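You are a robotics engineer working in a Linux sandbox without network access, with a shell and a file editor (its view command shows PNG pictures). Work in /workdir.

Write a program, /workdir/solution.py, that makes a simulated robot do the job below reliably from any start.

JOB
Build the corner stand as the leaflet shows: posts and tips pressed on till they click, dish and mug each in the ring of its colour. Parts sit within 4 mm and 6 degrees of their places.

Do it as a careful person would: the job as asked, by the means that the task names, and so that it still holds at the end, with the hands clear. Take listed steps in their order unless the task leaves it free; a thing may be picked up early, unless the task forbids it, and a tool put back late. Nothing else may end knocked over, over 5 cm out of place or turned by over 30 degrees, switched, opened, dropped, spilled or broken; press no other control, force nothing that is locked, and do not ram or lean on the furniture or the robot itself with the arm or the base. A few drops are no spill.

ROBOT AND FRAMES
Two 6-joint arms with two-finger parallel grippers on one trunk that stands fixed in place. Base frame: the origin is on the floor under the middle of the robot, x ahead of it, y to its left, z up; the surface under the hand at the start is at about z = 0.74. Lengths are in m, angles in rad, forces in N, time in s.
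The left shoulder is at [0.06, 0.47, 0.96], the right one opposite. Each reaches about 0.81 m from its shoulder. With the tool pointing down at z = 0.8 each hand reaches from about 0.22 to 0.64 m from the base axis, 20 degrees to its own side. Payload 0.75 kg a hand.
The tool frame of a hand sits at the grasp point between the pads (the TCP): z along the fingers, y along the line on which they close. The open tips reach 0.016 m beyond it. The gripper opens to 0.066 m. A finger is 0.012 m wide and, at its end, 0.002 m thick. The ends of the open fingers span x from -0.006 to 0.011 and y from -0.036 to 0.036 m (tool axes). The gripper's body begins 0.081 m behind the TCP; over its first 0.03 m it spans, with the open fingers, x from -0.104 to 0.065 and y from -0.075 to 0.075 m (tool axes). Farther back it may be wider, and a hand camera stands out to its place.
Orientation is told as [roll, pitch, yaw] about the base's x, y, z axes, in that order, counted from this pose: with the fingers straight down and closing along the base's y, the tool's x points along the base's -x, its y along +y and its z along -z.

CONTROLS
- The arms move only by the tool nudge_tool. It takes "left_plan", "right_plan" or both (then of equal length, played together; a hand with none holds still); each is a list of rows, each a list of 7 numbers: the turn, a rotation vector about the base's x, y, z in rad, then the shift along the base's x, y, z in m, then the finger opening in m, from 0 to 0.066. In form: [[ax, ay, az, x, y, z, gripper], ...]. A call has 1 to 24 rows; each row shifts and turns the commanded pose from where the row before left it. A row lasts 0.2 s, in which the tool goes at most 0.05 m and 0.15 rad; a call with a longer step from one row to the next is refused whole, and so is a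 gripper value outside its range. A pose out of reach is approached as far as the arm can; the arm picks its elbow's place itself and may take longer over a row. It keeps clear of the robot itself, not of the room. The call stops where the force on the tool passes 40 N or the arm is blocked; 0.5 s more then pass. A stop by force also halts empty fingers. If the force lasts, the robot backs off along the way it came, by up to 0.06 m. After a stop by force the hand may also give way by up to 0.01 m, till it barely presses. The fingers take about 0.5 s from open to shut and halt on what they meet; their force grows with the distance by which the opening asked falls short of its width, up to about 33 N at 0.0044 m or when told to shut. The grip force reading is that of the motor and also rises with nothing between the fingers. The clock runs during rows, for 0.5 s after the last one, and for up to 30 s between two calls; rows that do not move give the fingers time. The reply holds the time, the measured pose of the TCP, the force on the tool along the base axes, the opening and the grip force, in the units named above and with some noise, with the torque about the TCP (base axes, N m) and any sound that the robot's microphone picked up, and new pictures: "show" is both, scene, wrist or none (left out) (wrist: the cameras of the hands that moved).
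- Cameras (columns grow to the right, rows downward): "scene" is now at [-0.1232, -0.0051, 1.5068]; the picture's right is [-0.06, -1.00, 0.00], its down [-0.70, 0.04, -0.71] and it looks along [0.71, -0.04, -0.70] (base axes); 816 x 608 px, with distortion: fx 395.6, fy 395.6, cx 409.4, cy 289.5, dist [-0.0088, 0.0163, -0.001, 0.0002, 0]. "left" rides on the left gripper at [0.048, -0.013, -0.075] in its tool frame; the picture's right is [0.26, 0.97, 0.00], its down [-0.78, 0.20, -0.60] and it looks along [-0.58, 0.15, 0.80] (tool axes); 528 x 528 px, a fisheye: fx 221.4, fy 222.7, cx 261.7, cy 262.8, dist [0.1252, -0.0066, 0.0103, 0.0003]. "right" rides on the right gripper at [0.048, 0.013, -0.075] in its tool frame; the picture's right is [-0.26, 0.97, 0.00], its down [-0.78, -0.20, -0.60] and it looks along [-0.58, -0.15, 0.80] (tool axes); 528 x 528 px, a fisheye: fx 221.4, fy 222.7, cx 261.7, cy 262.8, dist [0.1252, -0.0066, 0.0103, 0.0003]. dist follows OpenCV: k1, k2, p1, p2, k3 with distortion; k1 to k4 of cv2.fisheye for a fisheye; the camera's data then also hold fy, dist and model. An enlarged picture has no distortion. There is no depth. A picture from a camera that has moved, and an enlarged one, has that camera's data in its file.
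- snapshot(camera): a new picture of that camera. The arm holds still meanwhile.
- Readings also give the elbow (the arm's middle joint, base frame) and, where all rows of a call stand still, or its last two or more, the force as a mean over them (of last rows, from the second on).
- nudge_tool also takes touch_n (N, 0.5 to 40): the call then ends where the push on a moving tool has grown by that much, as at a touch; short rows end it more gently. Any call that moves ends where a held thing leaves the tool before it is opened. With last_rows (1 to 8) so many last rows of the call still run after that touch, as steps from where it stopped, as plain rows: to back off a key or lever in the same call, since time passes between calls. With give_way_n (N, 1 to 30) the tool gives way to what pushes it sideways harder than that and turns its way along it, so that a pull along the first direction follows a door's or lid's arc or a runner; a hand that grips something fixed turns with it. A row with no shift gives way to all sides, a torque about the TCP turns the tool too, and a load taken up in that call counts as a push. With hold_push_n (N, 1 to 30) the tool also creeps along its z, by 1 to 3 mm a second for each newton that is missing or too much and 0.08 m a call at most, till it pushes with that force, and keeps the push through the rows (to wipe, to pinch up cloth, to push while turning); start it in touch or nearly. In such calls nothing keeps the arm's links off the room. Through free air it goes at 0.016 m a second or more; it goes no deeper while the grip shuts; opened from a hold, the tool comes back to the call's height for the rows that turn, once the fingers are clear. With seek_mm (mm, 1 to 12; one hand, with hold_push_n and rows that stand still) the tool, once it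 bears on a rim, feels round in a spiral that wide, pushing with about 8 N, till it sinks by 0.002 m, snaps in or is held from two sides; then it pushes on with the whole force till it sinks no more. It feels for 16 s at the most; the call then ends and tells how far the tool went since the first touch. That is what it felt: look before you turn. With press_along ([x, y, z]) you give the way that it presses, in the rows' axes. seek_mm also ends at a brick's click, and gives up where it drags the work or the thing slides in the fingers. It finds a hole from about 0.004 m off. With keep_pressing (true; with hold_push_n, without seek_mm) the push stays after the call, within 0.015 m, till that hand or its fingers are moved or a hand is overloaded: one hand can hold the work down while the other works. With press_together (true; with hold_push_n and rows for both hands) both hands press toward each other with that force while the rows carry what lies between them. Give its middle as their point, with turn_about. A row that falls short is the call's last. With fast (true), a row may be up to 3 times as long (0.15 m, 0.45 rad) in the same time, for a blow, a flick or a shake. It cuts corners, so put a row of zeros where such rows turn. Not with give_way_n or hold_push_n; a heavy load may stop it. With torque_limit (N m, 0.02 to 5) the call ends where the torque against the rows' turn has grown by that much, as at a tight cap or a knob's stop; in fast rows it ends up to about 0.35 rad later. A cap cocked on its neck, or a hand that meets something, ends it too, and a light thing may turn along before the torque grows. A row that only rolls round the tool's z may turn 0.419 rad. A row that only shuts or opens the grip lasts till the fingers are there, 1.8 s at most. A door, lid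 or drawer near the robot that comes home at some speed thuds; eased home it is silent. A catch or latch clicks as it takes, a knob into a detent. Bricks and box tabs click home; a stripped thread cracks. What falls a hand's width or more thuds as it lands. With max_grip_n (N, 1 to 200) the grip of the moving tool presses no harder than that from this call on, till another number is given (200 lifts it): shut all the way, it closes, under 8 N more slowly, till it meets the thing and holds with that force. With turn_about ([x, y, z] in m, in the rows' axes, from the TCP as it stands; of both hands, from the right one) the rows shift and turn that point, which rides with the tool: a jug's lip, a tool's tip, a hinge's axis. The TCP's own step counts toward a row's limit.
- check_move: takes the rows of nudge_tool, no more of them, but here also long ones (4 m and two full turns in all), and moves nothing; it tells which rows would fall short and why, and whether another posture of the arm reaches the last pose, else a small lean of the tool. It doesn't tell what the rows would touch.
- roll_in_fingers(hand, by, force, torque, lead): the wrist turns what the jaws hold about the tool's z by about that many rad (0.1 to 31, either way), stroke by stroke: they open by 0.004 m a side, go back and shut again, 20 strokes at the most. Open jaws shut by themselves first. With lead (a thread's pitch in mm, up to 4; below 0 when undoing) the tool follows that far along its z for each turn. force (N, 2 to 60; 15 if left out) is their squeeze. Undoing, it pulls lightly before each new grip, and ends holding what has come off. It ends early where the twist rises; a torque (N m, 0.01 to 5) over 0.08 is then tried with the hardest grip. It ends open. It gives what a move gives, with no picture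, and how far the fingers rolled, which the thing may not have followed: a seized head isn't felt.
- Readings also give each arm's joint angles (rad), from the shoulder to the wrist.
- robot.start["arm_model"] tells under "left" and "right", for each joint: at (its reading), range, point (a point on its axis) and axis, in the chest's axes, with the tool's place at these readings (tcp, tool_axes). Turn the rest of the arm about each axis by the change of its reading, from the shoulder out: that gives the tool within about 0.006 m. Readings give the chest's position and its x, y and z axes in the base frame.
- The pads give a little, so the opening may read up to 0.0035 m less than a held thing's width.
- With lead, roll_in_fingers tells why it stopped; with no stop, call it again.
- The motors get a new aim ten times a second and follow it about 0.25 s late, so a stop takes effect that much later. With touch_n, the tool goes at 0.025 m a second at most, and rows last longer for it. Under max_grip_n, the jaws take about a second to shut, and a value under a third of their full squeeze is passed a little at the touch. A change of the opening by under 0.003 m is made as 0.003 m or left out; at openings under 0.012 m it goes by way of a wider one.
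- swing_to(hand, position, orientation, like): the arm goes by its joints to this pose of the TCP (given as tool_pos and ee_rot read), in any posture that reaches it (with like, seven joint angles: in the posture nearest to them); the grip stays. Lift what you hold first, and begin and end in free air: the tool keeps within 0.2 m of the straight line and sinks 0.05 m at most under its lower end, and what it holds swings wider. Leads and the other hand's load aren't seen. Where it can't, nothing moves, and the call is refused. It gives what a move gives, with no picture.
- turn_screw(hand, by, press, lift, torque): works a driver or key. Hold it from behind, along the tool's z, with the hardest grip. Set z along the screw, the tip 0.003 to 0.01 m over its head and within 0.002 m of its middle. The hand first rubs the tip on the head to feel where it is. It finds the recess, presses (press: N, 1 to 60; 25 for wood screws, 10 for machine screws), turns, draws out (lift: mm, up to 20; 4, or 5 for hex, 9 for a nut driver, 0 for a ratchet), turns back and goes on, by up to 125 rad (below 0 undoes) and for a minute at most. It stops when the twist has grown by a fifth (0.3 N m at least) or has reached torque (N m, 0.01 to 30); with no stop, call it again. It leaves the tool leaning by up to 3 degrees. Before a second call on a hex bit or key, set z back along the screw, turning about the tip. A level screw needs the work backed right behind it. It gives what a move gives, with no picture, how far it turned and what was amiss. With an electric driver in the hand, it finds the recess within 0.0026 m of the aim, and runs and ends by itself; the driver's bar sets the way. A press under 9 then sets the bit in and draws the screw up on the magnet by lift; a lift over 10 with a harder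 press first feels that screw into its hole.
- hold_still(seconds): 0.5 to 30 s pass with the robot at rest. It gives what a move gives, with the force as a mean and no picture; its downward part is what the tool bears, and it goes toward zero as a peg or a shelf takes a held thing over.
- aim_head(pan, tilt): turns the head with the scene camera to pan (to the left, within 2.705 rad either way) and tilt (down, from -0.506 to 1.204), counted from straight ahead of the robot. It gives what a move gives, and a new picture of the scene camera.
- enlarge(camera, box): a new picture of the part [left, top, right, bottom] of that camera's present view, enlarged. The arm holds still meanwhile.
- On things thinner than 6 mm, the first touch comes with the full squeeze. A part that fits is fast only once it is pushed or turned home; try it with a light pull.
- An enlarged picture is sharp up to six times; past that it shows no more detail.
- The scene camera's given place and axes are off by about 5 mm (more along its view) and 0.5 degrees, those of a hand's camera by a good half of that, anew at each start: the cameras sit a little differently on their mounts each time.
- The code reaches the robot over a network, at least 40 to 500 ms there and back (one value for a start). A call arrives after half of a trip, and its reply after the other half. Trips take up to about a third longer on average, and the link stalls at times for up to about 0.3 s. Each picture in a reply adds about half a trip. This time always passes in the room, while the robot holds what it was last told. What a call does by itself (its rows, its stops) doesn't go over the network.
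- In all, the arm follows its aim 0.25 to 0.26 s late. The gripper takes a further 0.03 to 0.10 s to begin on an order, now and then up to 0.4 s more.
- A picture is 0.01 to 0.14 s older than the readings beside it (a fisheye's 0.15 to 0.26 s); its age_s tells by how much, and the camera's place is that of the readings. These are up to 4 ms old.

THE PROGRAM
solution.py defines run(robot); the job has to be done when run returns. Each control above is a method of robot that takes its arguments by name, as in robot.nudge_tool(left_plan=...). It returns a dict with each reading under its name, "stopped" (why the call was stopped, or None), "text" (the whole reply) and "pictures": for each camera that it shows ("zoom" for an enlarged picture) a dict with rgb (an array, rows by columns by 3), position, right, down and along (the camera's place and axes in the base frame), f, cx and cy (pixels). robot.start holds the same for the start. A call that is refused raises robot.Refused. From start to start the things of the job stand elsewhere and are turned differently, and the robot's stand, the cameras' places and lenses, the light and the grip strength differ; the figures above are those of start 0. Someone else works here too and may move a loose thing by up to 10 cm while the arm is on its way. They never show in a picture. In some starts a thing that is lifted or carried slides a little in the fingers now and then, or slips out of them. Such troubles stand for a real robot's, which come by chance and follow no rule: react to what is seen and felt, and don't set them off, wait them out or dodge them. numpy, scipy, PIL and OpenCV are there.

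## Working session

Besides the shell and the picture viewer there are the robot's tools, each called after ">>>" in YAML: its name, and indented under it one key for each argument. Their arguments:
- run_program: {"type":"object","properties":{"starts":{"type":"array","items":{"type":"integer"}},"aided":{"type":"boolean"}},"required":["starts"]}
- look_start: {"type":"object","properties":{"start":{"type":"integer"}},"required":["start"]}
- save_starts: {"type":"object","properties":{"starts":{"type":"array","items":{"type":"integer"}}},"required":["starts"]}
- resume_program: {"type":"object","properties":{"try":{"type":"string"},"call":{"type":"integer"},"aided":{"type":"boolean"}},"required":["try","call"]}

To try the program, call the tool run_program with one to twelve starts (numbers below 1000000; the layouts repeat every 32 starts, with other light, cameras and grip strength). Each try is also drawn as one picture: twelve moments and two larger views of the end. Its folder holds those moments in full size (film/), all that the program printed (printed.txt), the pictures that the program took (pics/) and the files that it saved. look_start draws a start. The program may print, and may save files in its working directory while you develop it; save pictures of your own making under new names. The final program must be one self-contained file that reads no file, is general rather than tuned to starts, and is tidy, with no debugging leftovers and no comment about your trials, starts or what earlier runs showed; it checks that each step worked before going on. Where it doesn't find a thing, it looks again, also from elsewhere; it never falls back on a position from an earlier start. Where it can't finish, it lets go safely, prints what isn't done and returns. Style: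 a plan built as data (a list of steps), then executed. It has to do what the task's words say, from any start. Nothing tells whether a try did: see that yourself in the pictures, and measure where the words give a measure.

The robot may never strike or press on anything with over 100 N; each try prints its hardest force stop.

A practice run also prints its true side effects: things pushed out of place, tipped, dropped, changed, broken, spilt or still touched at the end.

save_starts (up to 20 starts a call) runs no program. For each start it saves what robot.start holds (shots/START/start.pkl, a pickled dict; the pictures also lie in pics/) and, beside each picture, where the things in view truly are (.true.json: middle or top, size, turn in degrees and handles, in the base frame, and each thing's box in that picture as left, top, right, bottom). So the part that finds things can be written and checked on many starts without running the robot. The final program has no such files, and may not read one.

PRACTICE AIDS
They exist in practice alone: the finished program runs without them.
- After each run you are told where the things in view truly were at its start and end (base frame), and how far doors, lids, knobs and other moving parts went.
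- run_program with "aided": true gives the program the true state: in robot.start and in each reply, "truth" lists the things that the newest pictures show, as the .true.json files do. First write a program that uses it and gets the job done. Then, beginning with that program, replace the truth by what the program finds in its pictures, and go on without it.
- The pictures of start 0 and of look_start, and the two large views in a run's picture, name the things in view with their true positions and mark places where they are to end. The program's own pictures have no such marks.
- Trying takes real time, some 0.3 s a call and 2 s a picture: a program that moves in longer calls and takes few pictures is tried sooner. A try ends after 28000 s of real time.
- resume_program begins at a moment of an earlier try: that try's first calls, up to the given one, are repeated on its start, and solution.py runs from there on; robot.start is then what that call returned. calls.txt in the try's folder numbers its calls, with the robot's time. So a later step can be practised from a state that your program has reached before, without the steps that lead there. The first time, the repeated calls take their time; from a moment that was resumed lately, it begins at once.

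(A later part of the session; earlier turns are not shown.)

```bash
cd /workdir && cat src/a_geom.py src/b_solids.py src/c_shapes.py
```

```text
import collections
import functools
import itertools
from typing import NamedTuple

import cv2
import numpy as np
from scipy.linalg import block_diag
from scipy.ndimage import gaussian_filter1d
from scipy.spatial import ConvexHull
from scipy.spatial.transform import Rotation


class Trouble(Exception):
    """A step did not go as planned."""


# ----------------------------------------------------------------------------
# Poses (4 x 4 matrices in the base frame)
# ----------------------------------------------------------------------------

X, Y, Z = range(3)
UP = np.array([0.0, 0.0, 1.0])
CUBE = np.array(list(itertools.product((-1, 1), repeat=3)))
DISC = np.mgrid[-1:1:51j, -1:1:51j].reshape(2, -1).T
inv, norm = np.linalg.inv, np.linalg.norm


def turn(vector):
    return cv2.Rodrigues(np.array(vector, float))[0]


def pose(position=(0, 0, 0), axes=np.eye(3)):
    frames = np.zeros(np.shape(position)[:-1] + (4, 4)) + np.eye(4)
    frames[..., :3, :3], frames[..., :3, 3] = axes, position
    return frames


def about(axis, angles):
    """Turns about the X, Y or Z axis."""
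    frames = np.zeros(np.shape(angles) + (4, 4)) + np.eye(4)
    a, b = (axis + 1) % 3, (axis + 2) % 3
    frames[..., a, a] = frames[..., b, b] = np.cos(angles)
    frames[..., b, a], frames[..., a, b] = np.sin(angles), -np.sin(angles)
    return frames


def all_round(count):
    return about(Z, np.arange(count) * 2 * np.pi / count)


def raised(frames, height):
    return pose(np.multiply.outer(height, UP)) @ frames


def apply(frames, points):
    points = np.asarray(points, float)
    if frames.ndim == 2:
        return points @ frames[:3, :3].T + frames[:3, 3]
    return points @ np.swapaxes(frames[:, :3, :3], 1, 2) + frames[:, None, :3, 3]


def twisted(frame, twist):
    """The frame shifted by twist[:3] and turned by twist[3:] about its origin."""
    return pose(frame[:3, 3] + twist[:3], turn(twist[3:]) @ frame[:3, :3])


def twist_between(start, goal):
    return np.r_[goal[:3, 3] - start[:3, 3], Rotation.from_matrix(goal[:3, :3] @ start[:3, :3].T).as_rotvec()]


def unit(vectors):
    vectors = np.asarray(vectors, float)
    return vectors / np.maximum(norm(vectors, axis=-1, keepdims=True), 1e-12)


def swing(a, b):
    """The shortest turn that takes direction a to direction b."""
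    axis = np.cross(a, b)
    return turn(unit(axis) * np.arctan2(norm(axis), np.dot(a, b)))


def spread(shift, tilt, height=None, yaw=None):
    """The covariance of a twist."""
    return np.diag(np.array([shift, shift, shift if height is None else height,
                             tilt, tilt, tilt if yaw is None else yaw]) ** 2)




# ----------------------------------------------------------------------------
# Solids: they cast rays, give their edges and tell how near a point is
# ----------------------------------------------------------------------------

# How each material looks: brightness (steel has none of its own), orange against blue, green.
LOOKS = {
    "table": (0.62, 0.18, 0.03), "tray": (0.52, 0.0, 0.0), "marble": (0.63, 0.02, 0.0),
    "white": (0.65, 0.01, 0.0), "bamboo": (0.57, 0.32, 0.02), "end grain": (0.6, 0.25, 0.02),
    "steel": (np.nan, 0.02, 0.0), "hole": (0.45, 0.0, 0.0), "blue": (0.58, -0.33, -0.02), "green": (0.55, 0.02, 0.26),
    "robot": (0.42, 0.0, 0.0), "finger": (0.45, 0.04, 0.0), "paper": (0.63, 0.04, 0.01), "room": (0.60, 0.04, 0.0),
    "table or tray": (0.57, 0.09, 0.015), "blue inside": (0.52, -0.34, -0.02), "green inside": (0.46, 0.02, 0.24)}
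MATERIAL = {name: number for number, name in enumerate(LOOKS)}
LOOK = np.array(list(LOOKS.values()))
WOODEN = np.isin(list(LOOKS), ("table", "bamboo", "end grain"))


class Lathe:
    """A body of revolution about an upright axis; the profile lists (radius, height, material)."""

    def __init__(self, profile, centre=(0.0, 0.0)):
        self.centre = np.array([*centre, 0.0])
        self.r, self.z = np.array([p[:2] for p in profile], float).T
        self.materials = [MATERIAL[p[2]] for p in profile[1:]]

    def bands(self):
        return zip(self.r[:-1], self.z[:-1], self.r[1:], self.z[1:], self.materials)

    def corners(self):
        reach = self.r.max()
        return self.centre + list(itertools.product((-reach, reach), (-reach, reach),
                                                    (self.z.min(), self.z.max())))

    def cast(self, eye, rays):
        ex, ey, ez = eye - self.centre
        dx, dy, dz = rays.T
        depth, seen = np.full(len(rays), np.inf), np.zeros(len(rays), int)
        for r0, z0, r1, z1, material in self.bands():
            with np.errstate(all="ignore"):
                if z0 == z1:
                    t = (z0 - ez) / dz
                    r = np.hypot(ex + t * dx, ey + t * dy)
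                    hits = [(t, (r - r0) * (r - r1) <= 0)]
                else:
                    slope = (r1 - r0) / (z1 - z0)
                    r = r0 + slope * (ez - z0)
                    a = dx * dx + dy * dy - (slope * dz) ** 2
                    b = ex * dx + ey * dy - r * slope * dz
                    root = np.sqrt(b * b - a * (ex * ex + ey * ey - r * r))
                    hits = [(t, (ez + t * dz - z0) * (ez + t * dz - z1) <= 0)
                            for t in ((-b - root) / a, (-b + root) / a)]
                for t, within in hits:
                    nearer = within & (t > 0) & (t < depth)
                    depth[nearer], seen[nearer] = t[nearer], material
        return depth, seen

    def edges(self, eye, spacing):
        """Points and directions along the rings and along the outline as seen from eye."""
        for r, z in set(zip(self.r, self.z)):
            if r > 0:
                angle = np.linspace(0, 2 * np.pi, max(12, int(2 * np.pi * r / spacing)), False)
                out = np.stack([np.cos(angle), np.sin(angle), 0 * angle], -1)
                yield self.centre + r * out + z * UP, np.cross(UP, out)
        ex, ey, ez = eye - self.centre
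        for r0, z0, r1, z1, _ in self.bands():
            if z0 == z1:
                continue
            slope = (r1 - r0) / (z1 - z0)
            cosine = (r0 + slope * (ez - z0)) / max(np.hypot(ex, ey), 1e-9)
            count = int(abs(z1 - z0) / spacing)
            if abs(cosine) < 1 and count:
                share = ((np.arange(count) + 0.5) / count)[:, None]
                for side in (-1, 1):
                    angle = np.arctan2(ey, ex) + side * np.arccos(cosine)
                    out = np.array([np.cos(angle), np.sin(angle), 0.0])
                    a, b = r0 * out + z0 * UP, r1 * out + z1 * UP
                    yield self.centre + a + share * (b - a), np.tile(unit(b - a), (count, 1))


class Block:
    """The convex hull of some points; a hollow is a second block cut out of it from above."""

    def __init__(self, points, material, outlines=(), hollow=None):
        self.points = np.array(points, float)
        self.planes = np.unique(ConvexHull(self.points).equations.round(7), axis=0)
        self.material, self.outlines, self.hollow = MATERIAL[material], outlines, hollow

    def corners(self):
        return self.points

    def crossing(self, eye, rays):
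        """Where the rays enter and leave the hull."""
        height = self.planes[:, :3] @ eye + self.planes[:, 3]
        rate = rays @ self.planes[:, :3].T
        t = -height / np.where(rate == 0, 1e-12, rate)
        return np.where(rate < 0, t, -np.inf).max(1), np.where(rate >= 0, t, np.inf).min(1)

    def cast(self, eye, rays):
        enter, leave = self.crossing(eye, rays)
        if self.hollow:
            start, end = self.hollow.crossing(eye, rays)
            enter = np.where((start <= enter) & (enter < end), end, enter)
        return np.where((0 < enter) & (enter < leave), enter, np.inf), np.full(len(rays), self.material)

    def edges(self, eye, spacing):
        for line in self.outlines:
            for a, b in zip(line[:-1], line[1:]):
                count = max(1, round(norm(b - a) / spacing))
                share = ((np.arange(count) + 0.5) / count)[:, None]
                yield a + share * (b - a), np.tile(unit(b - a), (count, 1))


def box(x, y, z, material):
    return Block(list(itertools.product(x, y, z)), material)


def level(outline, z):
    return np.c_[outline, np.full(len(outline), z)]


class Thing:
    """A rigid body with a pose; it moves with its holder: a hand, or the part that it sits or is clicked fast on."""

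    def __init__(self, kind, frame, solids=None):
        self.kind, self.pose, self.holder, self.fast = kind, frame, None, False
        self.reshape(solids or SHAPES[kind])

    def reshape(self, solids):
        self.solids = solids
        corners = np.vstack([solid.corners() for solid in solids])
        self.middle = (corners.min(0) + corners.max(0)) / 2
        self.size = norm(corners - self.middle, axis=1).max()

    @property
    def place(self):
        return self.pose[:3, 3]

    @property
    def centre(self):
        return apply(self.pose, self.middle)

    @property
    def in_hand(self):
        return self.holder is not None and self.holder.kind == "hand"

    @property
    def lies(self):
        return abs(self.pose[2, 2]) < 0.5

    @property
    def corners(self):
        return apply(self.pose, np.vstack([solid.corners() for solid in self.solids]))

    def moves_with(self, body):
        return body is self or (self.holder is not None and self.holder.moves_with(body))


def cast(things, eye, rays):
    """For each ray: how far it goes, the material it meets and the index of that thing."""
    depth = np.full(len(rays), np.inf)
    material, owner = np.full(len(rays), MATERIAL["room"]), np.full(len(rays), -1)
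    for index, thing in enumerate(things):
        offset = thing.centre - eye
        near = np.flatnonzero(offset @ offset - np.maximum(rays @ offset, 0) ** 2 < thing.size ** 2)
        if not len(near):
            continue
        local_eye, local_rays = apply(inv(thing.pose), eye), rays[near] @ thing.pose[:3, :3]
        for solid in thing.solids:
            t, seen = solid.cast(local_eye, local_rays)
            nearer = t < depth[near]
            which = near[nearer]
            depth[which], material[which], owner[which] = t[nearer], seen[nearer], index
    return depth, material, owner


def heights(things, spots):
    """For each spot on the table: how high the things over it reach, and the index of the topmost one."""
    eye = np.array([0.5, 0.0, 1000.0])
    rays = unit(level(spots, TABLE_TOP) - eye)
    depth, _, owner = cast(things, eye, rays)
    return np.maximum(eye[2] + rays[:, 2] * depth, TABLE_TOP), owner


# ----------------------------------------------------------------------------
# The things of the job. A thing's origin lies in its underside: on the axis of
# a round one, and at the square corner of the base and the shelves.
# ----------------------------------------------------------------------------

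TABLE_TOP = 0.74
SLAB_TOP, POST_RISE, SHELF_FLOOR, STUD_FOOT, WALL = 0.020, 0.085, 0.014, 0.017, 0.003
PEGS = [(0.014, 0.014), (0.014, 0.1235), (0.1235, 0.014)]
RING = (0.064, 0.064)


def quadrant(inset):
    """The outline of the base and the shelves, moved inward by inset."""
    points = np.vstack([(0, 0), 0.1403 * about(Z, np.linspace(0, np.pi / 2, 13))[:, :2, X]])
    after = unit(np.roll(points, -1, 0) - points)[:, ::-1] * [-1, 1]
    before = np.roll(after, 1, 0)
    return points + inset * (after + before) / (1 + (after * before).sum(1, keepdims=True))


def oblong(inset):
    """The outline of a tray, moved inward by inset."""
    corners = np.array([(1, 1), (-1, 1), (-1, -1), (1, -1)]) * (0.159, 0.083)
    angles = np.add.outer(np.arange(4), (0, 0.5, 1)).ravel() * np.pi / 2
    return np.repeat(corners, 3, 0) + (0.012 - inset) * about(Z, angles)[:, :2, X]


def slab(material, outline, sections, hollow=None):
    """A block through an outline at several (inset, height)."""
    loops = [level(outline(inset), z)[np.r_[0:len(outline(0)), 0]] for inset, z in sections]
    return Block(np.vstack(loops), material, loops, hollow)


def turned(material, profile, centre=(0.0, 0.0)):
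    return Lathe([(r, z, material) for r, z in profile], centre)


def cup(colour, outer, inner, height):
    return Lathe([(0, 0.002, None), (outer, 0.002, colour), (outer, height, colour), (inner, height, colour),
                  (inner, 0.005, f"{colour} inside"), (0, 0.005, f"{colour} inside")])


def shelf(colour, outer, inner, stud_radius, stud_top):
    hollow = slab("white", quadrant, [(WALL, SHELF_FLOOR), (WALL, 0.07)])
    ring = [(outer, SHELF_FLOOR), (outer, 0.0193), (inner, 0.0193), (inner, SHELF_FLOOR)]
    stud = [(0, 0), (0.01, 0), (0.01, STUD_FOOT), (stud_radius, STUD_FOOT), (stud_radius, stud_top), (0, stud_top)]
    return [slab("white", quadrant, [(0, 0.0105), (0, 0.0257)], hollow), turned(colour, ring, RING),
            *[turned("white", stud, peg) for peg in PEGS]]


SHEET = np.array([(0.142, 0.21, 0.265), (0, 0.21, 0.003), (0, -0.21, 0.003), (0.142, -0.21, 0.265)])
SHAPES = {
    "table": [box((0.15, 1.1), (-0.8, 0.9), (-0.03, 0), "table")],
    "tray": [slab("tray", oblong, [(0.006, 0), (0, 0.005), (0, 0.007), (0.0045, 0.011)],
                  hollow=slab("tray", oblong, [(0.007, 0.005), (0.007, 0.06)]))],
    "tray pin": [turned("tray", [(0.005, 0), (0.005, 0.009), (0, 0.009)])],
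    "leaflet": [Block(np.vstack([SHEET, SHEET + (0.0002, 0, 0)]), "paper", [SHEET])],
    "base": [slab("marble", quadrant, [(0, 0.003), (0, 0.0194)]),
             *[turned("steel", [(0.005, 0.0194), (0.005, 0.032), (0, 0.032)], peg) for peg in PEGS]],
    "soap shelf": shelf("blue", 0.0334, 0.0302, 0.005, 0.029),
    "mug shelf": shelf("green", 0.0294, 0.0262, 0.004, 0.026),
    "post": [Lathe([(0, 0, None), (0.009, 0, "steel"), (0.009, 0.0123, "steel"), (0.009, POST_RISE, "bamboo"),
                    (0.004, POST_RISE, "bamboo"), (0.004, 0.094, "steel"), (0, 0.094, "steel")])],
    "tip": [Lathe([(0, 0, None), (0.0045, 0, "hole"), (0.009, 0, "end grain"), (0.009, 0.007, "bamboo"),
                   (0.01, 0.014, "bamboo"), (0.008, 0.0196, "bamboo"), (0, 0.022, "end grain")])],
    "dish": [cup("blue", 0.028, 0.025, 0.0232)],
    "mug": [cup("green", 0.0237, 0.0208, 0.0747)]}
STOCK = {"tray": 2, "leaflet": 1, "soap shelf": 1, "mug shelf": 1, "base": 1, "post": 6, "mug": 1, "dish": 1, "tip": 3}
ROUND = ("post", "tip", "dish", "mug")
FLAT = ("base", "soap shelf", "mug shelf")
PARTS = FLAT + ROUND
LYING_RADIUS = {"post": 0.009, "tip": 0.0095, "mug": 0.024}


def upright(kind, count):
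    """Poses of a thing that stands with its middle over the origin, turned all round."""
    return all_round(count) @ pose(-Thing(kind, pose()).middle * (1, 1, 0))


def lying(kind, count):
    """Poses of a round thing that lies with its middle over the origin, turned all round."""
    return raised(all_round(count) @ about(Y, np.pi / 2) @ pose(-Thing(kind, pose()).middle), LYING_RADIUS[kind])


# ----------------------------------------------------------------------------
# The robot's own shape
# ----------------------------------------------------------------------------

# Sections through a finger in the tool's frame: its extent in x, its extent outward from the gap, and z.
FINGER = [((-0.0015, 0.0082), (0.0005, 0.0023), 0.0155), ((-0.0138, 0.0156), (0.0037, 0.017), -0.02),
          ((-0.029, 0.029), (0.006, 0.028), -0.05), ((-0.029, 0.029), (0.007, 0.029), -0.08)]


def finger_sections(side, gap):
    return [np.array([(x, side * (gap / 2 + y), z) for x in xs for y in ys]) for xs, ys, z in FINGER]


def fingertips(gap, material):
    return [Block(np.vstack([end, root]), material, [np.array([root[3], end[3], end[2], end[0], root[0]])])
            for end, root, *_ in (finger_sections(side, gap) for side in (-1, 1))]


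def hand_solids(side, gap):
    camera = -0.013 * side
    return [*fingertips(gap, "robot"),
            *[Block(np.vstack(finger_sections(finger, gap)[1:]), "robot") for finger in (-1, 1)],
            box((-0.02, 0.02), (-0.076, 0.076), (-0.108, -0.079), "robot"),
            box((-0.035, 0.035), (-0.038, 0.038), (-0.23, -0.09), "robot"),
            box((-0.115, -0.035), (-0.024, 0.024), (-0.147, -0.098), "robot"),
            box((0.04, 0.066), (camera - 0.012, camera + 0.012), (-0.095, -0.07), "robot")]


def limb_solids(joints):
    return [Block(np.vstack([a + 0.033 * CUBE, b + 0.033 * CUBE]), "robot") for a, b in zip(joints, joints[1:])]
```

```bash
cd /workdir && cat src/d_vision.py src/g_routes.py
```

```text
# ----------------------------------------------------------------------------
# Pictures, and fitting the models' edges to them
# ----------------------------------------------------------------------------

def camera_pose(picture):
    u, _, v = np.linalg.svd(np.array([picture["right"], picture["down"], picture["along"]], float).T)
    return pose(picture["position"], u @ v)


def features(rgb):
    """Brightness, orange against blue and green, on the scale of LOOKS."""
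    red, green, blue = np.moveaxis(rgb, -1, 0)
    total = red + green + blue + 30
    return np.stack([0.12 * np.log(total / 3), (red - blue) / total, (green - (red + blue) / 2) / total], -1)


def sample(image, pixels):
    flat = np.asarray(pixels, np.float32).reshape(-1, 2)
    grid = np.resize(flat, (len(flat) // 1024 + 1, 1024, 2))
    values = cv2.remap(image, grid, None, cv2.INTER_LINEAR, borderMode=cv2.BORDER_REPLICATE)
    return values.reshape(-1, image.shape[2])[:len(flat)].reshape(*np.shape(pixels)[:-1], -1)


class Rig:
    """What a camera rides on."""

    def __init__(self, frame):
        self.pose = frame


class View:
    """A picture taken by a camera that sits at `mount` on `rig`."""

    def __init__(self, picture, rig, mount=np.eye(4)):
        self.rig, self.mount = rig, mount
        self.focal = np.array([picture["f"], picture.get("fy", picture["f"])], float)
        self.middle = np.array([picture["cx"], picture["cy"]], float)
        self.model, self.dist = picture.get("model"), picture.get("dist")
        self.rgb = picture["rgb"].astype(np.float32)
        self.size = np.array(self.rgb.shape[1::-1])
        self.gradients = {}

    @property
    def pose(self):
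        return self.rig.pose @ self.mount

    @property
    def eye(self):
        return self.pose[:3, 3]

    def project(self, points):
        p = apply(inv(self.pose), points)
        if self.model == "fisheye":
            angle = np.arctan2(np.hypot(p[..., :1], p[..., 1:2]), p[..., 2:])
            xy = unit(p[..., :2]) * angle * np.polyval([*self.dist[::-1], 1], angle ** 2)
        else:
            xy = p[..., :2] / np.maximum(p[..., 2:], 1e-4)
            if self.model:
                k1, k2, p1, p2, k3 = self.dist
                r2 = np.minimum((xy ** 2).sum(-1, keepdims=True), 4.0)
                xy = xy * (np.polyval([k3, k2, k1, 1], r2) + 2 * xy @ [[p2], [p1]]) + r2 * [p2, p1]
        return xy * self.focal + self.middle

    def rays(self, pixels):
        xy = (pixels - self.middle) / self.focal
        if self.model == "fisheye":
            angles = np.linspace(0, 1.7, 600)
            angle = np.interp(norm(xy, axis=1), angles * np.polyval([*self.dist[::-1], 1], angles ** 2), angles)
            local = np.c_[unit(xy) * np.sin(angle)[:, None], np.cos(angle)]
        else:
            if self.model:
                xy = cv2.undistortPoints(xy[:, None], np.eye(3), np.array(self.dist, float))[:, 0]
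            local = unit(np.c_[xy, np.ones(len(xy))])
        return local @ self.pose[:3, :3].T

    def shows(self, pixels, border=4):
        inside = ((pixels > border) & (pixels < self.size - 1 - border)).all(-1)
        if self.model == "fisheye":
            inside &= norm(pixels - self.middle, axis=-1) < 275
        return inside

    def scale_at(self, point):
        """About how many pixels a metre takes at that point."""
        return self.focal[0] / norm(point - self.eye)

    def detail(self, point):
        """The same, but nothing where the point is not in the picture."""
        return self.scale_at(point) * self.shows(self.project(point), 15)

    def gradient(self, blur):
        """The steps of the features along the rows and along the columns, as high as they are at an edge."""
        if blur not in self.gradients:
            down, right = np.gradient(cv2.GaussianBlur(features(self.rgb), (0, 0), blur), axis=(0, 1))
            self.gradients[blur] = np.dstack([right, down]) * float(2.5 * np.hypot(blur, 1))
        return self.gradients[blur]


class Edges:
    """The points of a thing's edges at which a view should show a change of colour."""

    def __init__(self, view, thing, things, spacing=5.0):
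        self.view, self.thing = view, thing
        eye, scale = view.eye, view.scale_at(thing.centre)
        pieces = [piece for solid in thing.solids
                  for piece in solid.edges(apply(inv(thing.pose), eye), max(spacing / scale, 0.0006))]
        local, along = (np.vstack(part) for part in zip(*pieces))
        points, along = apply(thing.pose, local), along @ thing.pose[:3, :3].T
        shown = view.shows(view.project(points)) & ((points - eye) @ view.pose[:3, Z] > 0.005)
        local, points, along = local[shown], points[shown], along[shown]
        across = unit(np.cross(points - eye, along))
        beside = points + np.multiply.outer([-2.5 / scale - 0.0003, -0.0003, 0.0003, 2.5 / scale + 0.0003], across)
        depth, material, owner = (a.reshape(4, -1) for a in cast(things, eye, unit(beside - eye).reshape(-1, 3)))
        changes = np.nan_to_num(np.diff(LOOK[material], axis=0))
        change, (before, size, after) = changes[1], norm(changes, axis=2)
        front = np.argmin(depth[1:3], axis=0) + 1, np.arange(len(points))
        keep = ((owner[front] == things.index(thing)) & (abs(depth[front] - norm(points - eye, axis=1)) < 0.008)
                & (size > 0.05) & (np.maximum(before, after) < 0.35 * size)
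                & ~np.isin(material, (MATERIAL["robot"], MATERIAL["room"])).any(0)
                & ((material != MATERIAL["steel"]).all(0) | (material == MATERIAL["bamboo"]).any(0)))
        self.local, self.change, self.wooden = local[keep], change[keep], WOODEN[material[:, keep]].all(0)
        self.pixels = self.targets = view.project(points[keep])
        self.normals = unit(view.project(points[keep] + 1e-4 * along[keep]) - self.pixels)[:, ::-1] * [1, -1]
        side = view.project(points[keep] + 1e-4 * across[keep]) - self.pixels
        self.normals *= np.sign((side * self.normals).sum(1, keepdims=True))
        self.found = np.zeros(len(self.local), bool)

    def __len__(self):
        return len(self.local)

    def strength(self, steps, some=slice(None)):
        """The share of the expected change that is in these steps; between two kinds of wood any change counts."""
        change = self.change[some]
        expected = (steps * (change / (change ** 2).sum(1, keepdims=True))).sum(-1)
        return np.where(self.wooden[some], np.hypot(2 * steps[..., 0], steps[..., 1]) / 0.13, expected)

    def search(self, reach):
        """Looks up to `reach` pixels across each edge for the change of colour."""
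        offsets = np.arange(-reach - 4, reach + 4.1, 0.5)[:, None]
        line, along = self.pixels + offsets[..., None] * self.normals, self.normals[:, ::-1] * [1, -1]
        strip = np.mean([sample(self.view.rgb, line + k * along) for k in (-1.5, 0, 1.5)], axis=0)
        step = self.strength(8 * gaussian_filter1d(features(strip), 2.0, axis=0, order=1))
        peak = (step >= np.roll(step, 1, 0)) & (step > np.roll(step, -1, 0)) & (abs(offsets) <= reach)
        merit = np.where(peak, np.minimum(step, 1.2) * np.exp(-(offsets / (1.3 * reach)) ** 2), 0)
        best, points = merit.argmax(0), np.arange(len(self))
        self.found = (merit[best, points] > 0) & (step[best, points] > 0.17)
        # The features tell which edge it is, but lean toward its dark side: the plain colours tell where it lies.
        slope = norm(gaussian_filter1d(strip, 1.5, axis=0, order=1), axis=-1)
        best = np.where(abs(offsets - offsets[best, 0]) <= 1.5, slope, 0).argmax(0).clip(1, len(offsets) - 2)
        before, top, after = (slope[best + k, points] for k in (-1, 0, 1))
        offset = offsets[best, 0] + 0.25 * np.clip((before - after) / np.minimum(before - 2 * top + after, -1e-9), -1, 1)
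        self.targets = self.pixels + np.where(self.found, offset, 0)[:, None] * self.normals

    def errors(self):
        return ((self.targets - self.view.project(apply(self.thing.pose, self.local))) * self.normals).sum(1)

    def contrast(self, gradient, pixels, some=slice(None)):
        """For each set of places of the points: how well the edges show there, 1 at best."""
        steps, (x, y) = sample(gradient, pixels), self.normals[some].T[..., None]
        across = self.strength(x * steps[..., :3] + y * steps[..., 3:], some)
        along = self.strength(y * steps[..., :3] - x * steps[..., 3:], some)
        return np.clip(2.5 * (across - abs(along)), -0.3, 1).mean(-1)

    def motion(self, body):
        """How the points move in the picture with a twist of a body."""
        sign = self.thing.moves_with(body) - (body is self.view.rig)
        if not sign:
            return np.zeros((len(self), 2, 6))
        points = apply(self.thing.pose, self.local)
        here = self.view.project(points)
        shift = np.stack([self.view.project(points + 1e-5 * axis) - here for axis in np.eye(3)], -1) / 1e-5
        return sign * np.concatenate([shift, np.cross((points - body.pose[:3, 3])[:, None], shift)], -1)

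    def slopes(self, free):
        """How the errors fall with a twist of each free body."""
        return np.hstack([np.einsum("ij,ijk->ik", self.normals, self.motion(body)) for body in free])


def all_edges(views, things, subjects):
    return [edges for view in views for thing in subjects if len(edges := Edges(view, thing, things))]


def likeness(views, things, subjects):
    """How well the subjects' edges show in the pictures (1 at best), and how many points of them are in sight."""
    edges = all_edges(views, things, subjects)
    count = sum(map(len, edges))
    return sum(len(e) * e.contrast(e.view.gradient(1), e.pixels) for e in edges) / (count + 3), count


def move_body(body, twist, things):
    """Twists a body, and with it what it holds."""
    before = body.pose
    body.pose = twisted(before, twist)
    for thing in things:
        if thing is not body and thing.moves_with(body):
            thing.pose = body.pose @ inv(before) @ thing.pose


def hunt(views, things, subjects, body, covariance, effort=1.0):
    """Tries many likely twists of a body, and applies the one that lays the edges best on the pictures."""
    edges = all_edges(views, things, subjects)
    if not edges:
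        return
    some = slice(None, None, sum(map(len, edges)) // 200 + 1)
    root = np.linalg.cholesky(covariance)
    motions = [e.motion(body)[some] @ root for e in edges]
    shares = np.array([len(m) for m in motions]) / sum(map(len, motions))
    random, best = np.random.default_rng(0), np.zeros((1, 6))
    for width, count in zip((1.3, 0.45, 0.2, 0.1), (effort * np.array([4000, 2000, 1000, 1000])).astype(int)):
        tries = np.vstack([best, np.resize(best, (count, 6)) + width * random.standard_normal((count, 6))])
        score = -0.004 * (tries ** 2).sum(1)
        for e, motion, share in zip(edges, motions, shares):
            blur = 2 ** int(np.log2(np.clip(width * np.median(norm(motion, axis=(1, 2))) / 2.5, 1, 8)))
            pixels = e.pixels[some] + np.einsum("ijk,nk->nij", motion, tries)
            score += share * e.contrast(e.view.gradient(blur), pixels, some)
        best = tries[np.argsort(-score)[:25]]
    move_body(body, root @ best[0], things)


def fit(views, things, subjects, priors, reaches=(8, 5, 3), starts=None):
    """Moves the bodies in `priors` (body: covariance) till the subjects' edges lie on the pictures.

    `starts` has the poses from which some priors count. Returns the covariance of each body.
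    """
    free = list(priors)
    firmness = block_diag(*[inv(priors[body]) for body in free])
    moved = np.concatenate([twist_between((starts or {}).get(body, body.pose), body.pose) for body in free])
    for reach in reaches:
        edges = all_edges(views, things, subjects)
        for e in edges:
            e.search(reach)
        slopes = [e.slopes(free) for e in edges]
        for width in (0.6 * reach, 0.35 * reach, 0.25 * reach):
            normal, pull = firmness.copy(), -firmness @ moved
            for e, slope in zip(edges, slopes):
                noise = np.hypot(1.0, 0.00025 * e.view.scale_at(e.thing.centre))
                errors = e.errors()
                weight = e.found / (1 + (errors / width) ** 2) ** 2 / noise ** 2
                normal += slope.T @ (weight[:, None] * slope)
                pull += slope.T @ (weight * errors)
            step = np.linalg.solve(normal, pull)
            moved = moved + step
            for body, twist in zip(free, step.reshape(-1, 6)):
                move_body(body, twist, things)
    covariance = inv(normal)
    return {body: covariance[6 * k:6 * k + 6, 6 * k:6 * k + 6] for k, body in enumerate(free)}


def scan(view, things, floors, kind, attitudes, within):
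    """Scores and poses at which one more thing, resting on one of the floors, would fit the picture."""
    grid = np.mgrid[0:view.size[1]:3, 0:view.size[0]:3][::-1]
    pixels = grid.reshape(2, -1).T
    rays = view.rays(pixels)
    depth, material, _ = cast(floors, view.eye, rays)
    spots = view.eye + rays * np.minimum(depth, 9)[:, None]
    explained = np.isfinite(cast([thing for thing in things if thing not in floors], view.eye, rays)[0])
    explained = cv2.dilate(explained.reshape(grid.shape[1:]).astype(np.float32), np.ones((3, 3)))
    gradient = view.gradient(1.5 if kind in ROUND else 2.5)
    gradient = gradient * (1 - cv2.resize(explained, tuple(view.size.tolist())))[..., None]
    usable = np.flatnonzero(view.shows(pixels) & within(spots))
    patches = np.c_[pixels // (0.25 * view.focal), material][usable]
    guesses = []
    for patch in np.unique(patches, axis=0):
        places = spots[usable[(patches == patch).all(1)]]
        middle, floor = places.mean(0), "table or tray" if kind == "base" else list(LOOKS)[int(patch[2])]
        backdrop = Thing("floor", pose(middle), [box((-2, 2), (-2, 2), (-0.02, 0), floor)])
        for attitude in attitudes:
            thing = Thing(kind, pose(middle) @ attitude)
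            edges = Edges(view, thing, [thing, backdrop], 3.0)
            if len(edges) < 10:
                continue
            points, shifts = apply(thing.pose, edges.local), places - middle
            for count, keep in ((14, len(shifts) // 30 + 10), (60, 25)):
                some = slice(None, None, max(1, len(points) // count))
                scores = edges.contrast(gradient, view.project(points[some] + shifts[:, None]), some)
                order = np.argsort(-scores)[:keep]
                shifts, scores = shifts[order], scores[order]
            guesses += zip(scores, pose(shifts) @ thing.pose)
    return guesses


def colouring(view, things, thing):
    """How well a view shows a thing's colours where it has them, or no blue and green on a thing that has none."""
    pixels = view.project(thing.centre) + thing.size * view.scale_at(thing.centre) * DISC
    pixels = pixels[view.shows(pixels)]
    _, material, owner = cast(things, view.eye, view.rays(pixels))
    own = owner == things.index(thing)
    hues, shown = LOOK[material[own], 1:], features(sample(view.rgb, pixels))[own, 1:]
    coloured = norm(hues, axis=1) > 0.2
    if thing.kind == "base":
        return max(0, 1 - 20 * ((shown[:, 0] < -0.15) | (shown[:, 1] > 0.12)).sum() / (own.sum() + 1))
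    right = coloured & ((shown * hues).sum(1) > 0.35 * (hues ** 2).sum(1))
    return min(1, 1.3 * (right.sum() + 1) / (coloured.sum() + 1))


# ----------------------------------------------------------------------------
# Grasps, and routes from where a part is to its seat
# ----------------------------------------------------------------------------

# The ways to hold each round part: the width between the fingers, how far off the axis and how high they hold it,
# how far beyond the TCP, and what that costs.
HOLDS = {"post": [(0.018, 0, 0.068, 0.002, 0.0), (0.018, 0, 0.068, 0.011, 0.5)],
         "tip": [(0.02, 0, 0.0145, 0.009, 0.0), (0.02, 0, 0.012, 0.011, 0.5)],
         "dish": [(0.056, 0, 0.016, 0.009, 0.5), (WALL, 0.0265, 0.016, 0.009, 0.0), (WALL, -0.0265, 0.016, 0.009, 0.0)],
         "mug": [(0.048, 0, 0.052, 0.002, 0.0), (0.048, 0, 0.06, 0.011, 0.8)]}
RELAY_COST = 5.0


class Grasp(NamedTuple):
    tool: np.ndarray    # the tool's pose in the part's frame
    width: np.ndarray   # of the part between the fingers
    cost: np.ndarray


class Route(NamedTuple):
    cost: float
    part: Thing
    arm: Arm
    tool: np.ndarray    # the tool's pose as it takes the part
    width: float
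    ghosts: list        # if the part is only set aside: things that it is to keep clear of, though they are not there


def cheapest(routes):
    return min(routes, key=lambda route: route.cost)


def opening_for(width):
    return np.minimum(width + 0.02, OPEN)


def grasps_of(kind):
    """All the grasps of a part: a round one is held by its sides or its wall, a shelf by its wall."""
    def fingers_at(point, heading, leans, depth, width, costs):
        return pose(point) @ leaning(heading, leans) @ pose((-0.003, 0, -depth)), np.full(len(leans), width), costs

    families = []
    for width, aside, height, depth, cost in HOLDS.get(kind, ()):
        leans = np.arange(-3.1, 3.15, 0.1) if kind in ("post", "tip") else np.arange(-0.3, 1.0 if aside else 1.5, 0.05)
        families.append(fingers_at((0, aside, height), 0, leans, depth, width, cost + np.minimum((leans - 0.35) ** 2, 1.5)))
    if kind not in HOLDS:
        leans, wall = np.arange(-0.3, 0.75, 0.1), quadrant(WALL / 2)
        for start, end, share in ((0, 1, 0.42), (0, 1, 0.54), (-1, 0, 0.58), (-1, 0, 0.46), (4, 5, 0.5), (9, 10, 0.5)):
            along = wall[end] - wall[start]
            families += [fingers_at((*wall[start] + share * along, 0.022), np.arctan2(y, x), leans, 0.009, WALL, (leans - 0.2) ** 2)
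                         for x, y in (along, -along)]
    return Grasp(*map(np.concatenate, zip(*families)))


def same_poses(kind, frame):
    """The poses in which a part looks as it does in this one, and in which the fingers can get round it."""
    return frame @ all_round(1 if kind not in ROUND else 24 if abs(frame[2, 2]) > 0.5 else 2)


def surface_points(solid, spacing):
    points = []
    for a, b, c in solid.corners()[ConvexHull(solid.corners()).simplices]:
        count = int(max(norm(b - a), norm(c - a), norm(c - b)) / spacing * 1.5) + 1
        points += [a + (i * (b - a) + j * (c - a)) / count for i in range(count + 1) for j in range(count + 1 - i)]
    points = np.array(points)
    return np.vstack([solid.corners(), points[np.unique(points // spacing, axis=0, return_index=True)[1]]])


@functools.cache
def hand_points(side):
    """Points on the shut hand, how they move as it opens, and the distance that each is to keep."""
    parts = list(map(surface_points, hand_solids(side, 0), (0.005, 0.005, 0.012, 0.012, 0.02, 0.028, 0.02, 0.014)))
    points = np.vstack(parts)
    parting = np.repeat([-0.5, 0.5, -0.5, 0.5, 0, 0, 0, 0], list(map(len, parts)))
    return points, np.outer(parting, (0, 1, 0)), 0.08 * (FINGER[0][2] - points[:, Z])


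class Terrain:
    """The things as seen from straight above: how high they reach, and how much room there is beside them."""

    CELL, LAYER = 0.0025, 0.003
    CORNER = WORK_LOW - 0.1

    def __init__(self, things):
        self.cells = np.stack(np.meshgrid(*map(np.arange, self.CORNER, WORK_HIGH + 0.1, [self.CELL] * 2), indexing="ij"), -1)
        self.height = heights(things, self.cells.reshape(-1, 2))[0].reshape(self.cells.shape[:2])
        levels = np.arange(TABLE_TOP + 1e-4, self.height.max() + self.LAYER, self.LAYER)
        self.beside = np.array([cv2.distanceTransform((self.height < z).astype(np.uint8), cv2.DIST_L2, 5).clip(0, 255)
                                .astype(np.uint8) for z in levels])

    def room_at(self, points):
        """How far each point could be moved sideways before it met something."""
        row, column = np.moveaxis(np.clip((points[..., :2] - self.CORNER) / self.CELL + 0.5, 0,
                                          np.array(self.height.shape) - 1).astype(int), -1, 0)
        layer = np.clip((points[..., Z] - TABLE_TOP) / self.LAYER + 1, 0, len(self.beside) - 1).astype(int)
        return np.where(points[..., Z] > self.height[row, column], self.beside[layer, row, column] - 0.5, -1) * self.CELL

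    def room(self, arm, joints, opening, under=0.001, load=np.zeros((0, 3))):
        """The room round an arm in each posture, with some points that it carries and a gap kept under it all."""
        points, parting, margins = hand_points(arm.side)
        _, _, elbow, wrist, *_ = arm.linkage.frames(joints + arm.error[:6])
        forearm = np.linspace(elbow[:, :3, 3], wrist[:, :3, 3], 12, axis=1)
        tools = arm.true_pose(joints)
        points = np.hstack([apply(tools, points + np.multiply.outer(opening, parting)), apply(tools, load), forearm])
        margins = np.r_[margins, np.zeros(len(load)), np.full(12, 0.05)]
        return (self.room_at(points - np.outer(margins + under, UP)) - margins).min(1)

    def free_spots(self, radius):
        """Places among the things, and so surely over the table, where the floor is level and clear all round."""
        outline = self.cells[self.height > TABLE_TOP + 0.001]
        sides = ConvexHull(outline).equations
        disc = cv2.getStructuringElement(cv2.MORPH_ELLIPSE, (2 * int(radius / self.CELL) + 1,) * 2)
        free = ((cv2.dilate(self.height, disc) - cv2.erode(self.height, disc) < 0.001) & (self.height < TABLE_TOP + 0.007)
                & (self.cells @ sides[:, :2].T + sides[:, 2] < -0.02).all(-1))
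        spots, depths = np.dstack([self.cells, self.height])[free], cv2.distanceTransform(free.astype(np.uint8), cv2.DIST_L2, 5)[free]
        chosen = []
        while len(spots):
            chosen.append(spots[depths.argmax()])
            apart = norm(spots - chosen[-1], axis=1) > 0.045
            spots, depths = spots[apart], depths[apart]
        return chosen

    def path(self, arm, goal, opening):
        """Joint angles that lead straight up, across at the least safe height, and straight down to the goal."""
        load = np.zeros((0, 3))
        if arm.held:
            load = apply(inv(arm.pose) @ arm.held.pose, np.vstack([surface_points(s, 0.012) for s in arm.held.solids]))
        for height in max(arm.pose[2, 3], goal[2, 3]) + np.arange(0, 0.4, 0.025):
            up, down = (arm.joints_for(raised(end, np.linspace(0, height - end[2, 3], int((height - end[2, 3]) / 0.025) + 2)),
                                       JOINT_LOW[2]).clip(JOINT_LOW - 0.1, JOINT_HIGH) for end in (arm.pose, goal))
            across = np.linspace(up[-1], down[-1], int(max(abs(down[-1] - up[-1]) / (0.045, 0.06, 0.1, 0.12, 0.12, 0.12))) + 2)
            path = np.vstack([up[1:], across[1:], down[-2::-1]])
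            if self.room(arm, across, opening, 0.025, load).min() > 0.025 and abs(np.diff(path, axis=0)).max() < 0.6:
                return path
        raise Trouble(f"the {arm.name} arm has no free way")


class Planner:
    """Chooses the arm, the grasp and any stops on the table by which a part gets to its seat."""

    def __init__(self, scene, part, seat, ghosts=(), leniency=0.0):
        self.arms, self.part, self.seats = scene.arms, part, same_poses(part.kind, seat)
        self.grasps, self.ghosts, self.leniency = grasps_of(part.kind), ghosts, leniency
        others = [thing for thing in scene.things if thing is not part]
        self.now = Terrain(others)
        self.later = Terrain([*others, *ghosts]) if ghosts else self.now

    def costs(self, terrain, arm, frames, grasps, leniency):
        """How awkward it is to hold the part in each frame by each grasp; infinite where it can't be done."""
        tools, openings = (frames[:, None] @ grasps.tool).reshape(-1, 4, 4), np.tile(opening_for(grasps.width), len(frames))
        costs, usable = np.full(len(tools), np.inf), np.flatnonzero(tools[:, 2, Z] < -0.25)
        margin = np.array([0.0, 0.02, 0.05, 0.15, 0.08, 0.15]) * (1 - leniency)
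        for height in (0.025, 0.0):
            joints = arm.joints_for(raised(tools[usable], height)).reshape(-1, 6)
            within = ((joints > JOINT_LOW + margin) & (joints < JOINT_HIGH - margin)).all(1)
            usable, joints = usable[within], joints[within]
        for some in np.array_split(np.arange(len(usable)), len(usable) // 300 + 1) if len(usable) else ():
            room = terrain.room(arm, joints[some], openings[usable[some]], 0.001 - 0.002 * leniency)
            _, _, bend, roll, wrist, spin = joints[some].T
            costs[usable[some]] = np.where(
                room < 0.003 - 0.002 * leniency, np.inf,
                (0.006 / room.clip(0.001, 0.02)) ** 2 + (np.maximum(0.95 - bend, 0) / 0.33) ** 2
                + (np.maximum(0.7 - wrist, 0) / 0.35) ** 2 + 0.6 * roll ** 2 + 0.08 * spin ** 2
                + sum(1.5 * np.exp(-(norm(joints[some] - bad, axis=1) / 0.4) ** 2) for bad in arm.bad_postures))
        return costs.reshape(len(frames), len(grasps.tool))

    def direct(self):
        """For each arm and grasp: the cost of going straight to the seat."""
        return {arm: self.costs(self.later, arm, self.seats, self.grasps, self.leniency).min(0) + self.grasps.cost
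                for arm in self.arms}

    def relays(self):
        """Poses in which the part may be put down, the cost of going on from each, and the cost for each arm
        and grasp of going by way of them."""
        kind = self.part.kind
        attitudes = [pose()] if kind in ROUND else list(upright(kind, 12))
        if self.part.lies and kind in LYING_RADIUS:
            attitudes += list(lying(kind, 12))
        stops = [same_poses(kind, pose(spot) @ attitude)
                 for spot in self.later.free_spots(0.7 * self.part.size + 0.01) for attitude in attitudes]
        if not stops:
            raise Trouble(f"there is no room to put the {kind} down")
        sizes = [len(stop) for stop in stops]
        reach = {arm: np.minimum.reduceat(self.costs(self.later, arm, np.vstack(stops), self.grasps, self.leniency),
                                          np.cumsum(sizes) - sizes) for arm in self.arms}
        relayed = self.direct
        for _ in range(3):
            rest = RELAY_COST + np.min([(reach[arm] + np.minimum(self.direct[arm], relayed[arm])).min(1)
                                        for arm in self.arms], axis=0)
            relayed = {arm: (reach[arm] + rest[:, None]).min(0) + self.grasps.cost for arm in self.arms}
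        return np.vstack(stops), np.repeat(rest, sizes), relayed

    def pick(self, onward, terrain):
        """The best first grasp of a resting part, given for each arm and grasp the cost of going on."""
        frames, routes = same_poses(self.part.kind, self.part.pose), []
        for arm in self.arms:
            costs = self.costs(terrain, arm, frames, self.grasps, self.leniency) + onward[arm]
            frame, grasp = np.unravel_index(costs.argmin(), costs.shape)
            routes.append(Route(costs.min(), self.part, arm, frames[frame] @ self.grasps.tool[grasp],
                                self.grasps.width[grasp], self.ghosts))
        return cheapest(routes)

    def straight(self):
        return self.pick(self.direct, self.now)

    def relayed(self):
        return self.pick(self.relays[2], self.now)

    def hemmed_in(self):
        """Whether the part will be hard to take once the ghosts are there."""
        anywhere = dict.fromkeys(self.arms, self.grasps.cost)
        return self.pick(anywhere, self.later).cost > self.pick(anywhere, self.now).cost + RELAY_COST

    def place(self, arm, to_seat):
        """Where a held part is to go next: its pose there, and whether that is its seat."""
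        grasp = Grasp((inv(self.part.pose) @ arm.pose)[None], np.array([arm.gap]), 0.0)
        costs = self.costs(self.later, arm, self.seats, grasp, 1.0)[:, 0] + (0 if to_seat else np.inf)
        if costs.min() > RELAY_COST + 3:
            stops, rest, _ = self.relays
            others = self.costs(self.later, arm, stops, grasp, 1.0)[:, 0] + np.minimum(rest, 100)
            if others.min() < costs.min():
                return stops[others.argmin()], False
        if np.isinf(costs.min()):
            raise Trouble(f"there is no place for the {self.part.kind}")
        return self.seats[costs.argmin()], True
```

```bash
cd /workdir && cat dev/runner.py dev/show.py dev/refit.py dev/sub.py dev/both.sh; ls dev
```

```text
import sys,time,io,traceback; sys.path.insert(0,'/workdir/dev')
import core
from core import *
class P(pickle.Pickler):
    def persistent_id(s,o): return 'robot' if isinstance(o,Rec) else None
def run(robot):
    cv2.setNumThreads(1)
    cfg=json.load(open('/workdir/dev/cfg.json')); rec=Rec(robot); out=open('dev.log','w'); t0=time.time(); S=dict(n=0,truth=[],base=0)
    def say(*a): print('%3d %4.0f'%(rec.n+S['base'],time.time()-t0),*a,file=out,flush=True)
    put=rec._put
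    def _put(name,kw,r):
        if r.get('truth') and r.get('pictures'): S['truth']=r['truth']
        if r.get('heard'): say('   heard',r['heard'])
        if r.get('stopped'): say('   STOPPED',r['stopped'])
        put(name,kw,r); rec._last=r
    rec._put=_put
    NAMES={'marble stand base':'base','bamboo post':'post','post tip':'tip','round soap dish':'dish','tooth mug':'mug'}
    def err(t):
        if t is None: return None
        c=[(np.array(u['centre']),u) for u in S['truth'] if NAMES.get(u['name'],u['name'])==t.kind]
        if not c: return None
        mid=apply(t.pose,{'base':(.07,.07,.016),'soap shelf':(.07,.07,.0145),'mug shelf':(.07,.07,.013),'dish':(0,0,.0115),'mug':(0,0,.037)}.get(t.kind,t.middle))
        p,u=min(c,key=lambda a:norm(a[0]-mid)); return mid-p,u
    def LOG(tag,*a):
        if tag=='camera': say(tag,a[0],mm(a[1]),'q%.2f'%a[2][0])
        elif tag=='found':
            if a[1]>0.2: e=err(a[2]); say(tag,a[0],'%.2f'%a[1],a[2].centre.round(3),'axis',a[2].pose[:3,2].round(1),mm(e[0]) if e else '')
        elif tag=='recheck':
            if a[1]<0.45: say(tag,a[0].kind,'q%.2f share%.2f'%a[1:])
        elif tag=='look':
            sc,arm,part,views,subjects,starts,q=a; S['n']+=1; E=all_edges(views,sc.bodies,subjects)
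            for e in E: e.search(3)
            if cfg.get('dump'):
                keep=[(v.rgb,v.gradients) for v in views]
                for v in views: v.rgb=cv2.imencode('.png',v.rgb.astype(np.uint8))[1]; v.gradients={}
                with open('look%03d.pk'%S['n'],'wb') as f: P(f).dump((sc,arm,part,views,subjects))
                for v,(a_,b_) in zip(views,keep): v.rgb,v.gradients=a_,b_
            ims=[draw(v,E) for v in views]; ims=[cv2.resize(im,(int(im.shape[1]*528/im.shape[0]),528)) for im in ims]
            cv2.imwrite('dbg%03d_%s.jpg'%(S['n'],part.kind.replace(' ','') if part else 'x'),np.hstack(ims)[...,::-1],[1,92])
            e=err(part); eb=err((sc.of_kind('base') or [None])[0])
            rel=''
            if part and part.in_hand: rel=' inhand '+str(mm(twist_between(inv(starts[arm.hand])@starts[part],inv(arm.pose)@part.pose)))
            elif part: rel=' part '+str(mm(twist_between(starts[part],part.pose)[:3]))
            say('  look#%d'%S['n'],'q',np.round(q,2),'hand',mm(twist_between(starts[arm.hand],arm.pose)),rel,*(['err',mm(e[0]-eb[0]),'tilt',e[1]['tilt']] if e and eb else []))
        elif tag=='route':
            r=a[1]; g=inv(r.part.pose)@r.tool; say('ROUTE',r.part.kind+'(aside)'*bool(r.ghosts),'on the x',r.arm.name,'cost %.1f lean %.2f w%.0f'%(r.cost,np.arccos(np.clip(-r.tool[2,2],-1,1)),r.width*1e3),r.part.place.round(3),r.arm.joints_for(r.tool).round(2))
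        elif tag=='grasp': arm,part,g=a; say('  grasp miss',mm(twist_between(part.pose@g,arm.pose)))
        elif tag=='deliver': arm,f,seated=a; say(' deliver','seat' if seated else 'stop',f[:3,3].round(3),'gap %.1f'%(arm.gap*1e3),arm.joints_for(f@inv(arm.held.pose)@arm.pose).round(2))
        elif tag in('hover','down'): part,seat=a[-2:]; say('  '+tag,mm(twist_between(seat,part.pose)))
        elif tag=='press': arm,f,st=a; say('  press',f,mm(twist_between(st,arm.pose)),'F',arm.reading('ft_force'))
        elif tag=='state':
            b=a[0]
            keep,b.troubles=b.troubles,None
            with open('state%03d.pk'%(rec.n+S['base']),'wb') as f: P(f).dump((b,rec.start))
            b.troubles=keep
            if cfg.get('steps') and 13-len(b.to_do())>=cfg['steps']: raise SystemExit
        else: say(tag,*a)
    core.LOG=LOG; core.print=lambda *a:(say('PRINT',*a),print(*a))
    if cfg.get('patch'): exec(open('/workdir/dev/patch.py').read(),core.__dict__)
    try:
        if robot.start.get('time')==0: core.run(rec)
        else:
            u=pickle.Unpickler(open(glob.glob('/workdir/runs/%s*/state%03d.pk'%tuple(cfg['resume']))[0],'rb')); u.persistent_load=lambda p:rec
            b,rec.start=u.load(); [t.reshape(SHAPES[t.kind]) for t in b.scene.things]; S['base']=cfg['resume'][1]; b.troubles=(Trouble,rec.Refused); b.build()
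    except SystemExit: pass
    except Exception:
        say(traceback.format_exc()); print('CRASH',traceback.format_exc()[-300:])
    say('end')
import sys,glob,cv2,numpy as np
d=sorted(glob.glob('/workdir/runs/'+sys.argv[1]+'*'))[0]; W=1584; rows=[[]]
sc=float(sys.argv[2])
for i in sys.argv[3:]:
    f=glob.glob(f'{d}/dbg{int(i):03d}_*')[0]; im=cv2.imread(f); im=cv2.resize(im,None,fx=sc,fy=sc,interpolation=cv2.INTER_AREA)
    cv2.putText(im,f.split('/')[-1][3:-4],(4,16),0,0.5,(255,0,255),1,cv2.LINE_AA)
    if sum(r.shape[1] for r in rows[-1])+im.shape[1]>W and rows[-1]: rows.append([])
    rows[-1].append(im)
rows=[np.hstack(r) for r in rows]; W=max(r.shape[1] for r in rows)
cv2.imwrite('/workdir/pics/t.png',np.vstack([np.pad(r,((0,0),(0,W-r.shape[1]),(0,0))) for r in rows]))
import sys; sys.path.insert(0,'/workdir/dev')
from core import *
ims=[]
for i in map(int,sys.argv[2].split(',')):
    sc,arm,part,views,subjects=load_look('/workdir/runs/%s/look%03d.pk'%(sys.argv[1],i))
    if part.kind in('dish','mug') and not part.in_hand and part.place[2]>.8: part.pose=resting(part.pose,sc.of_kind('soap shelf' if part.kind=='dish' else 'mug shelf')[0].place[2]+0.014)
    pri={arm.hand:spread(.002,.01)}
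    if len(views)>1: pri[sc.head]=spread(.002,.005)
    for t in subjects:
        if t.in_hand or (t is part and t.place[2]>.8): pri[t]=spread(.002,.02)
        elif not t.holder or t.kind in('dish','mug','mug shelf','soap shelf'): pri[t]=sliding(t,.002)
    fit(views,sc.bodies,subjects,pri); print(i,[round(likeness([v],sc.bodies,[part])[0],2) for v in views],part.place,part.pose[:3,2])
    E=all_edges(views,sc.bodies,subjects)
    for e in E: e.search(3)
    for v in views:
        c=v.project(part.centre); h=int(max(40,1.3*part.size*v.scale_at(part.centre))); k=2
        im=np.pad(draw(v,E,k),((800,800),(800,800),(0,0))); x,y=(c*k+800).astype(int); h=min(h*k,500)
        ims.append(cv2.resize(im[y-h:y+h,x-h:x+h],(400,400),interpolation=cv2.INTER_AREA))
ims+=[0*ims[0]]*(-len(ims)%4)
cv2.imwrite('/workdir/pics/t.png',np.vstack([np.hstack(ims[k:k+4]) for k in range(0,len(ims),4)])[...,::-1])
def sub(path, a, b):
    path='/workdir/'+path; s=open(path).read(); assert s.count(a)==1, (path,s.count(a),a); open(path,'w').write(s.replace(a,b))
def between(path, a, b, new):
    path='/workdir/'+path; s=open(path).read(); i=s.index(a); j=s.index(b,i+1) if b else len(s); open(path,'w').write(s[:i]+new+s[j:])
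#!/bin/bash
# both.sh script a b c d ... : runs the script on the starts in two processes
export OMP_NUM_THREADS=1 OPENBLAS_NUM_THREADS=1
s=$1; shift; n=$(( ($#+1)/2 ))
python3 $s "${@:1:$n}" > /tmp/a.txt 2>&1 &
python3 $s "${@:$((n+1))}" > /tmp/b.txt 2>&1; wait; cat /tmp/a.txt /tmp/b.txt
__pycache__
both.sh
brief.sh
cal1.py
cal2.py
cfg.json
core.py
devlib.py
exp.py
found10.pk
found13.pk
found15.pk
found18.pk
found2.pk
found21.pk
found25.pk
found3.pk
found30.pk
found31.pk
found4.pk
found7.pk
kin.pkl
m1.py
mont.py
patch.py
prof.py
refit.py
runner.py
shapes_dev.py
show.py
stiff.pk
sub.py
t1.py
t10.py
t11.py
t12.py
t13.py
t14.py
t2.py
t3.py
t4.py
t5.py
t6.py
t7.py
t8.py
t9.py
v8.py
v9.py
```

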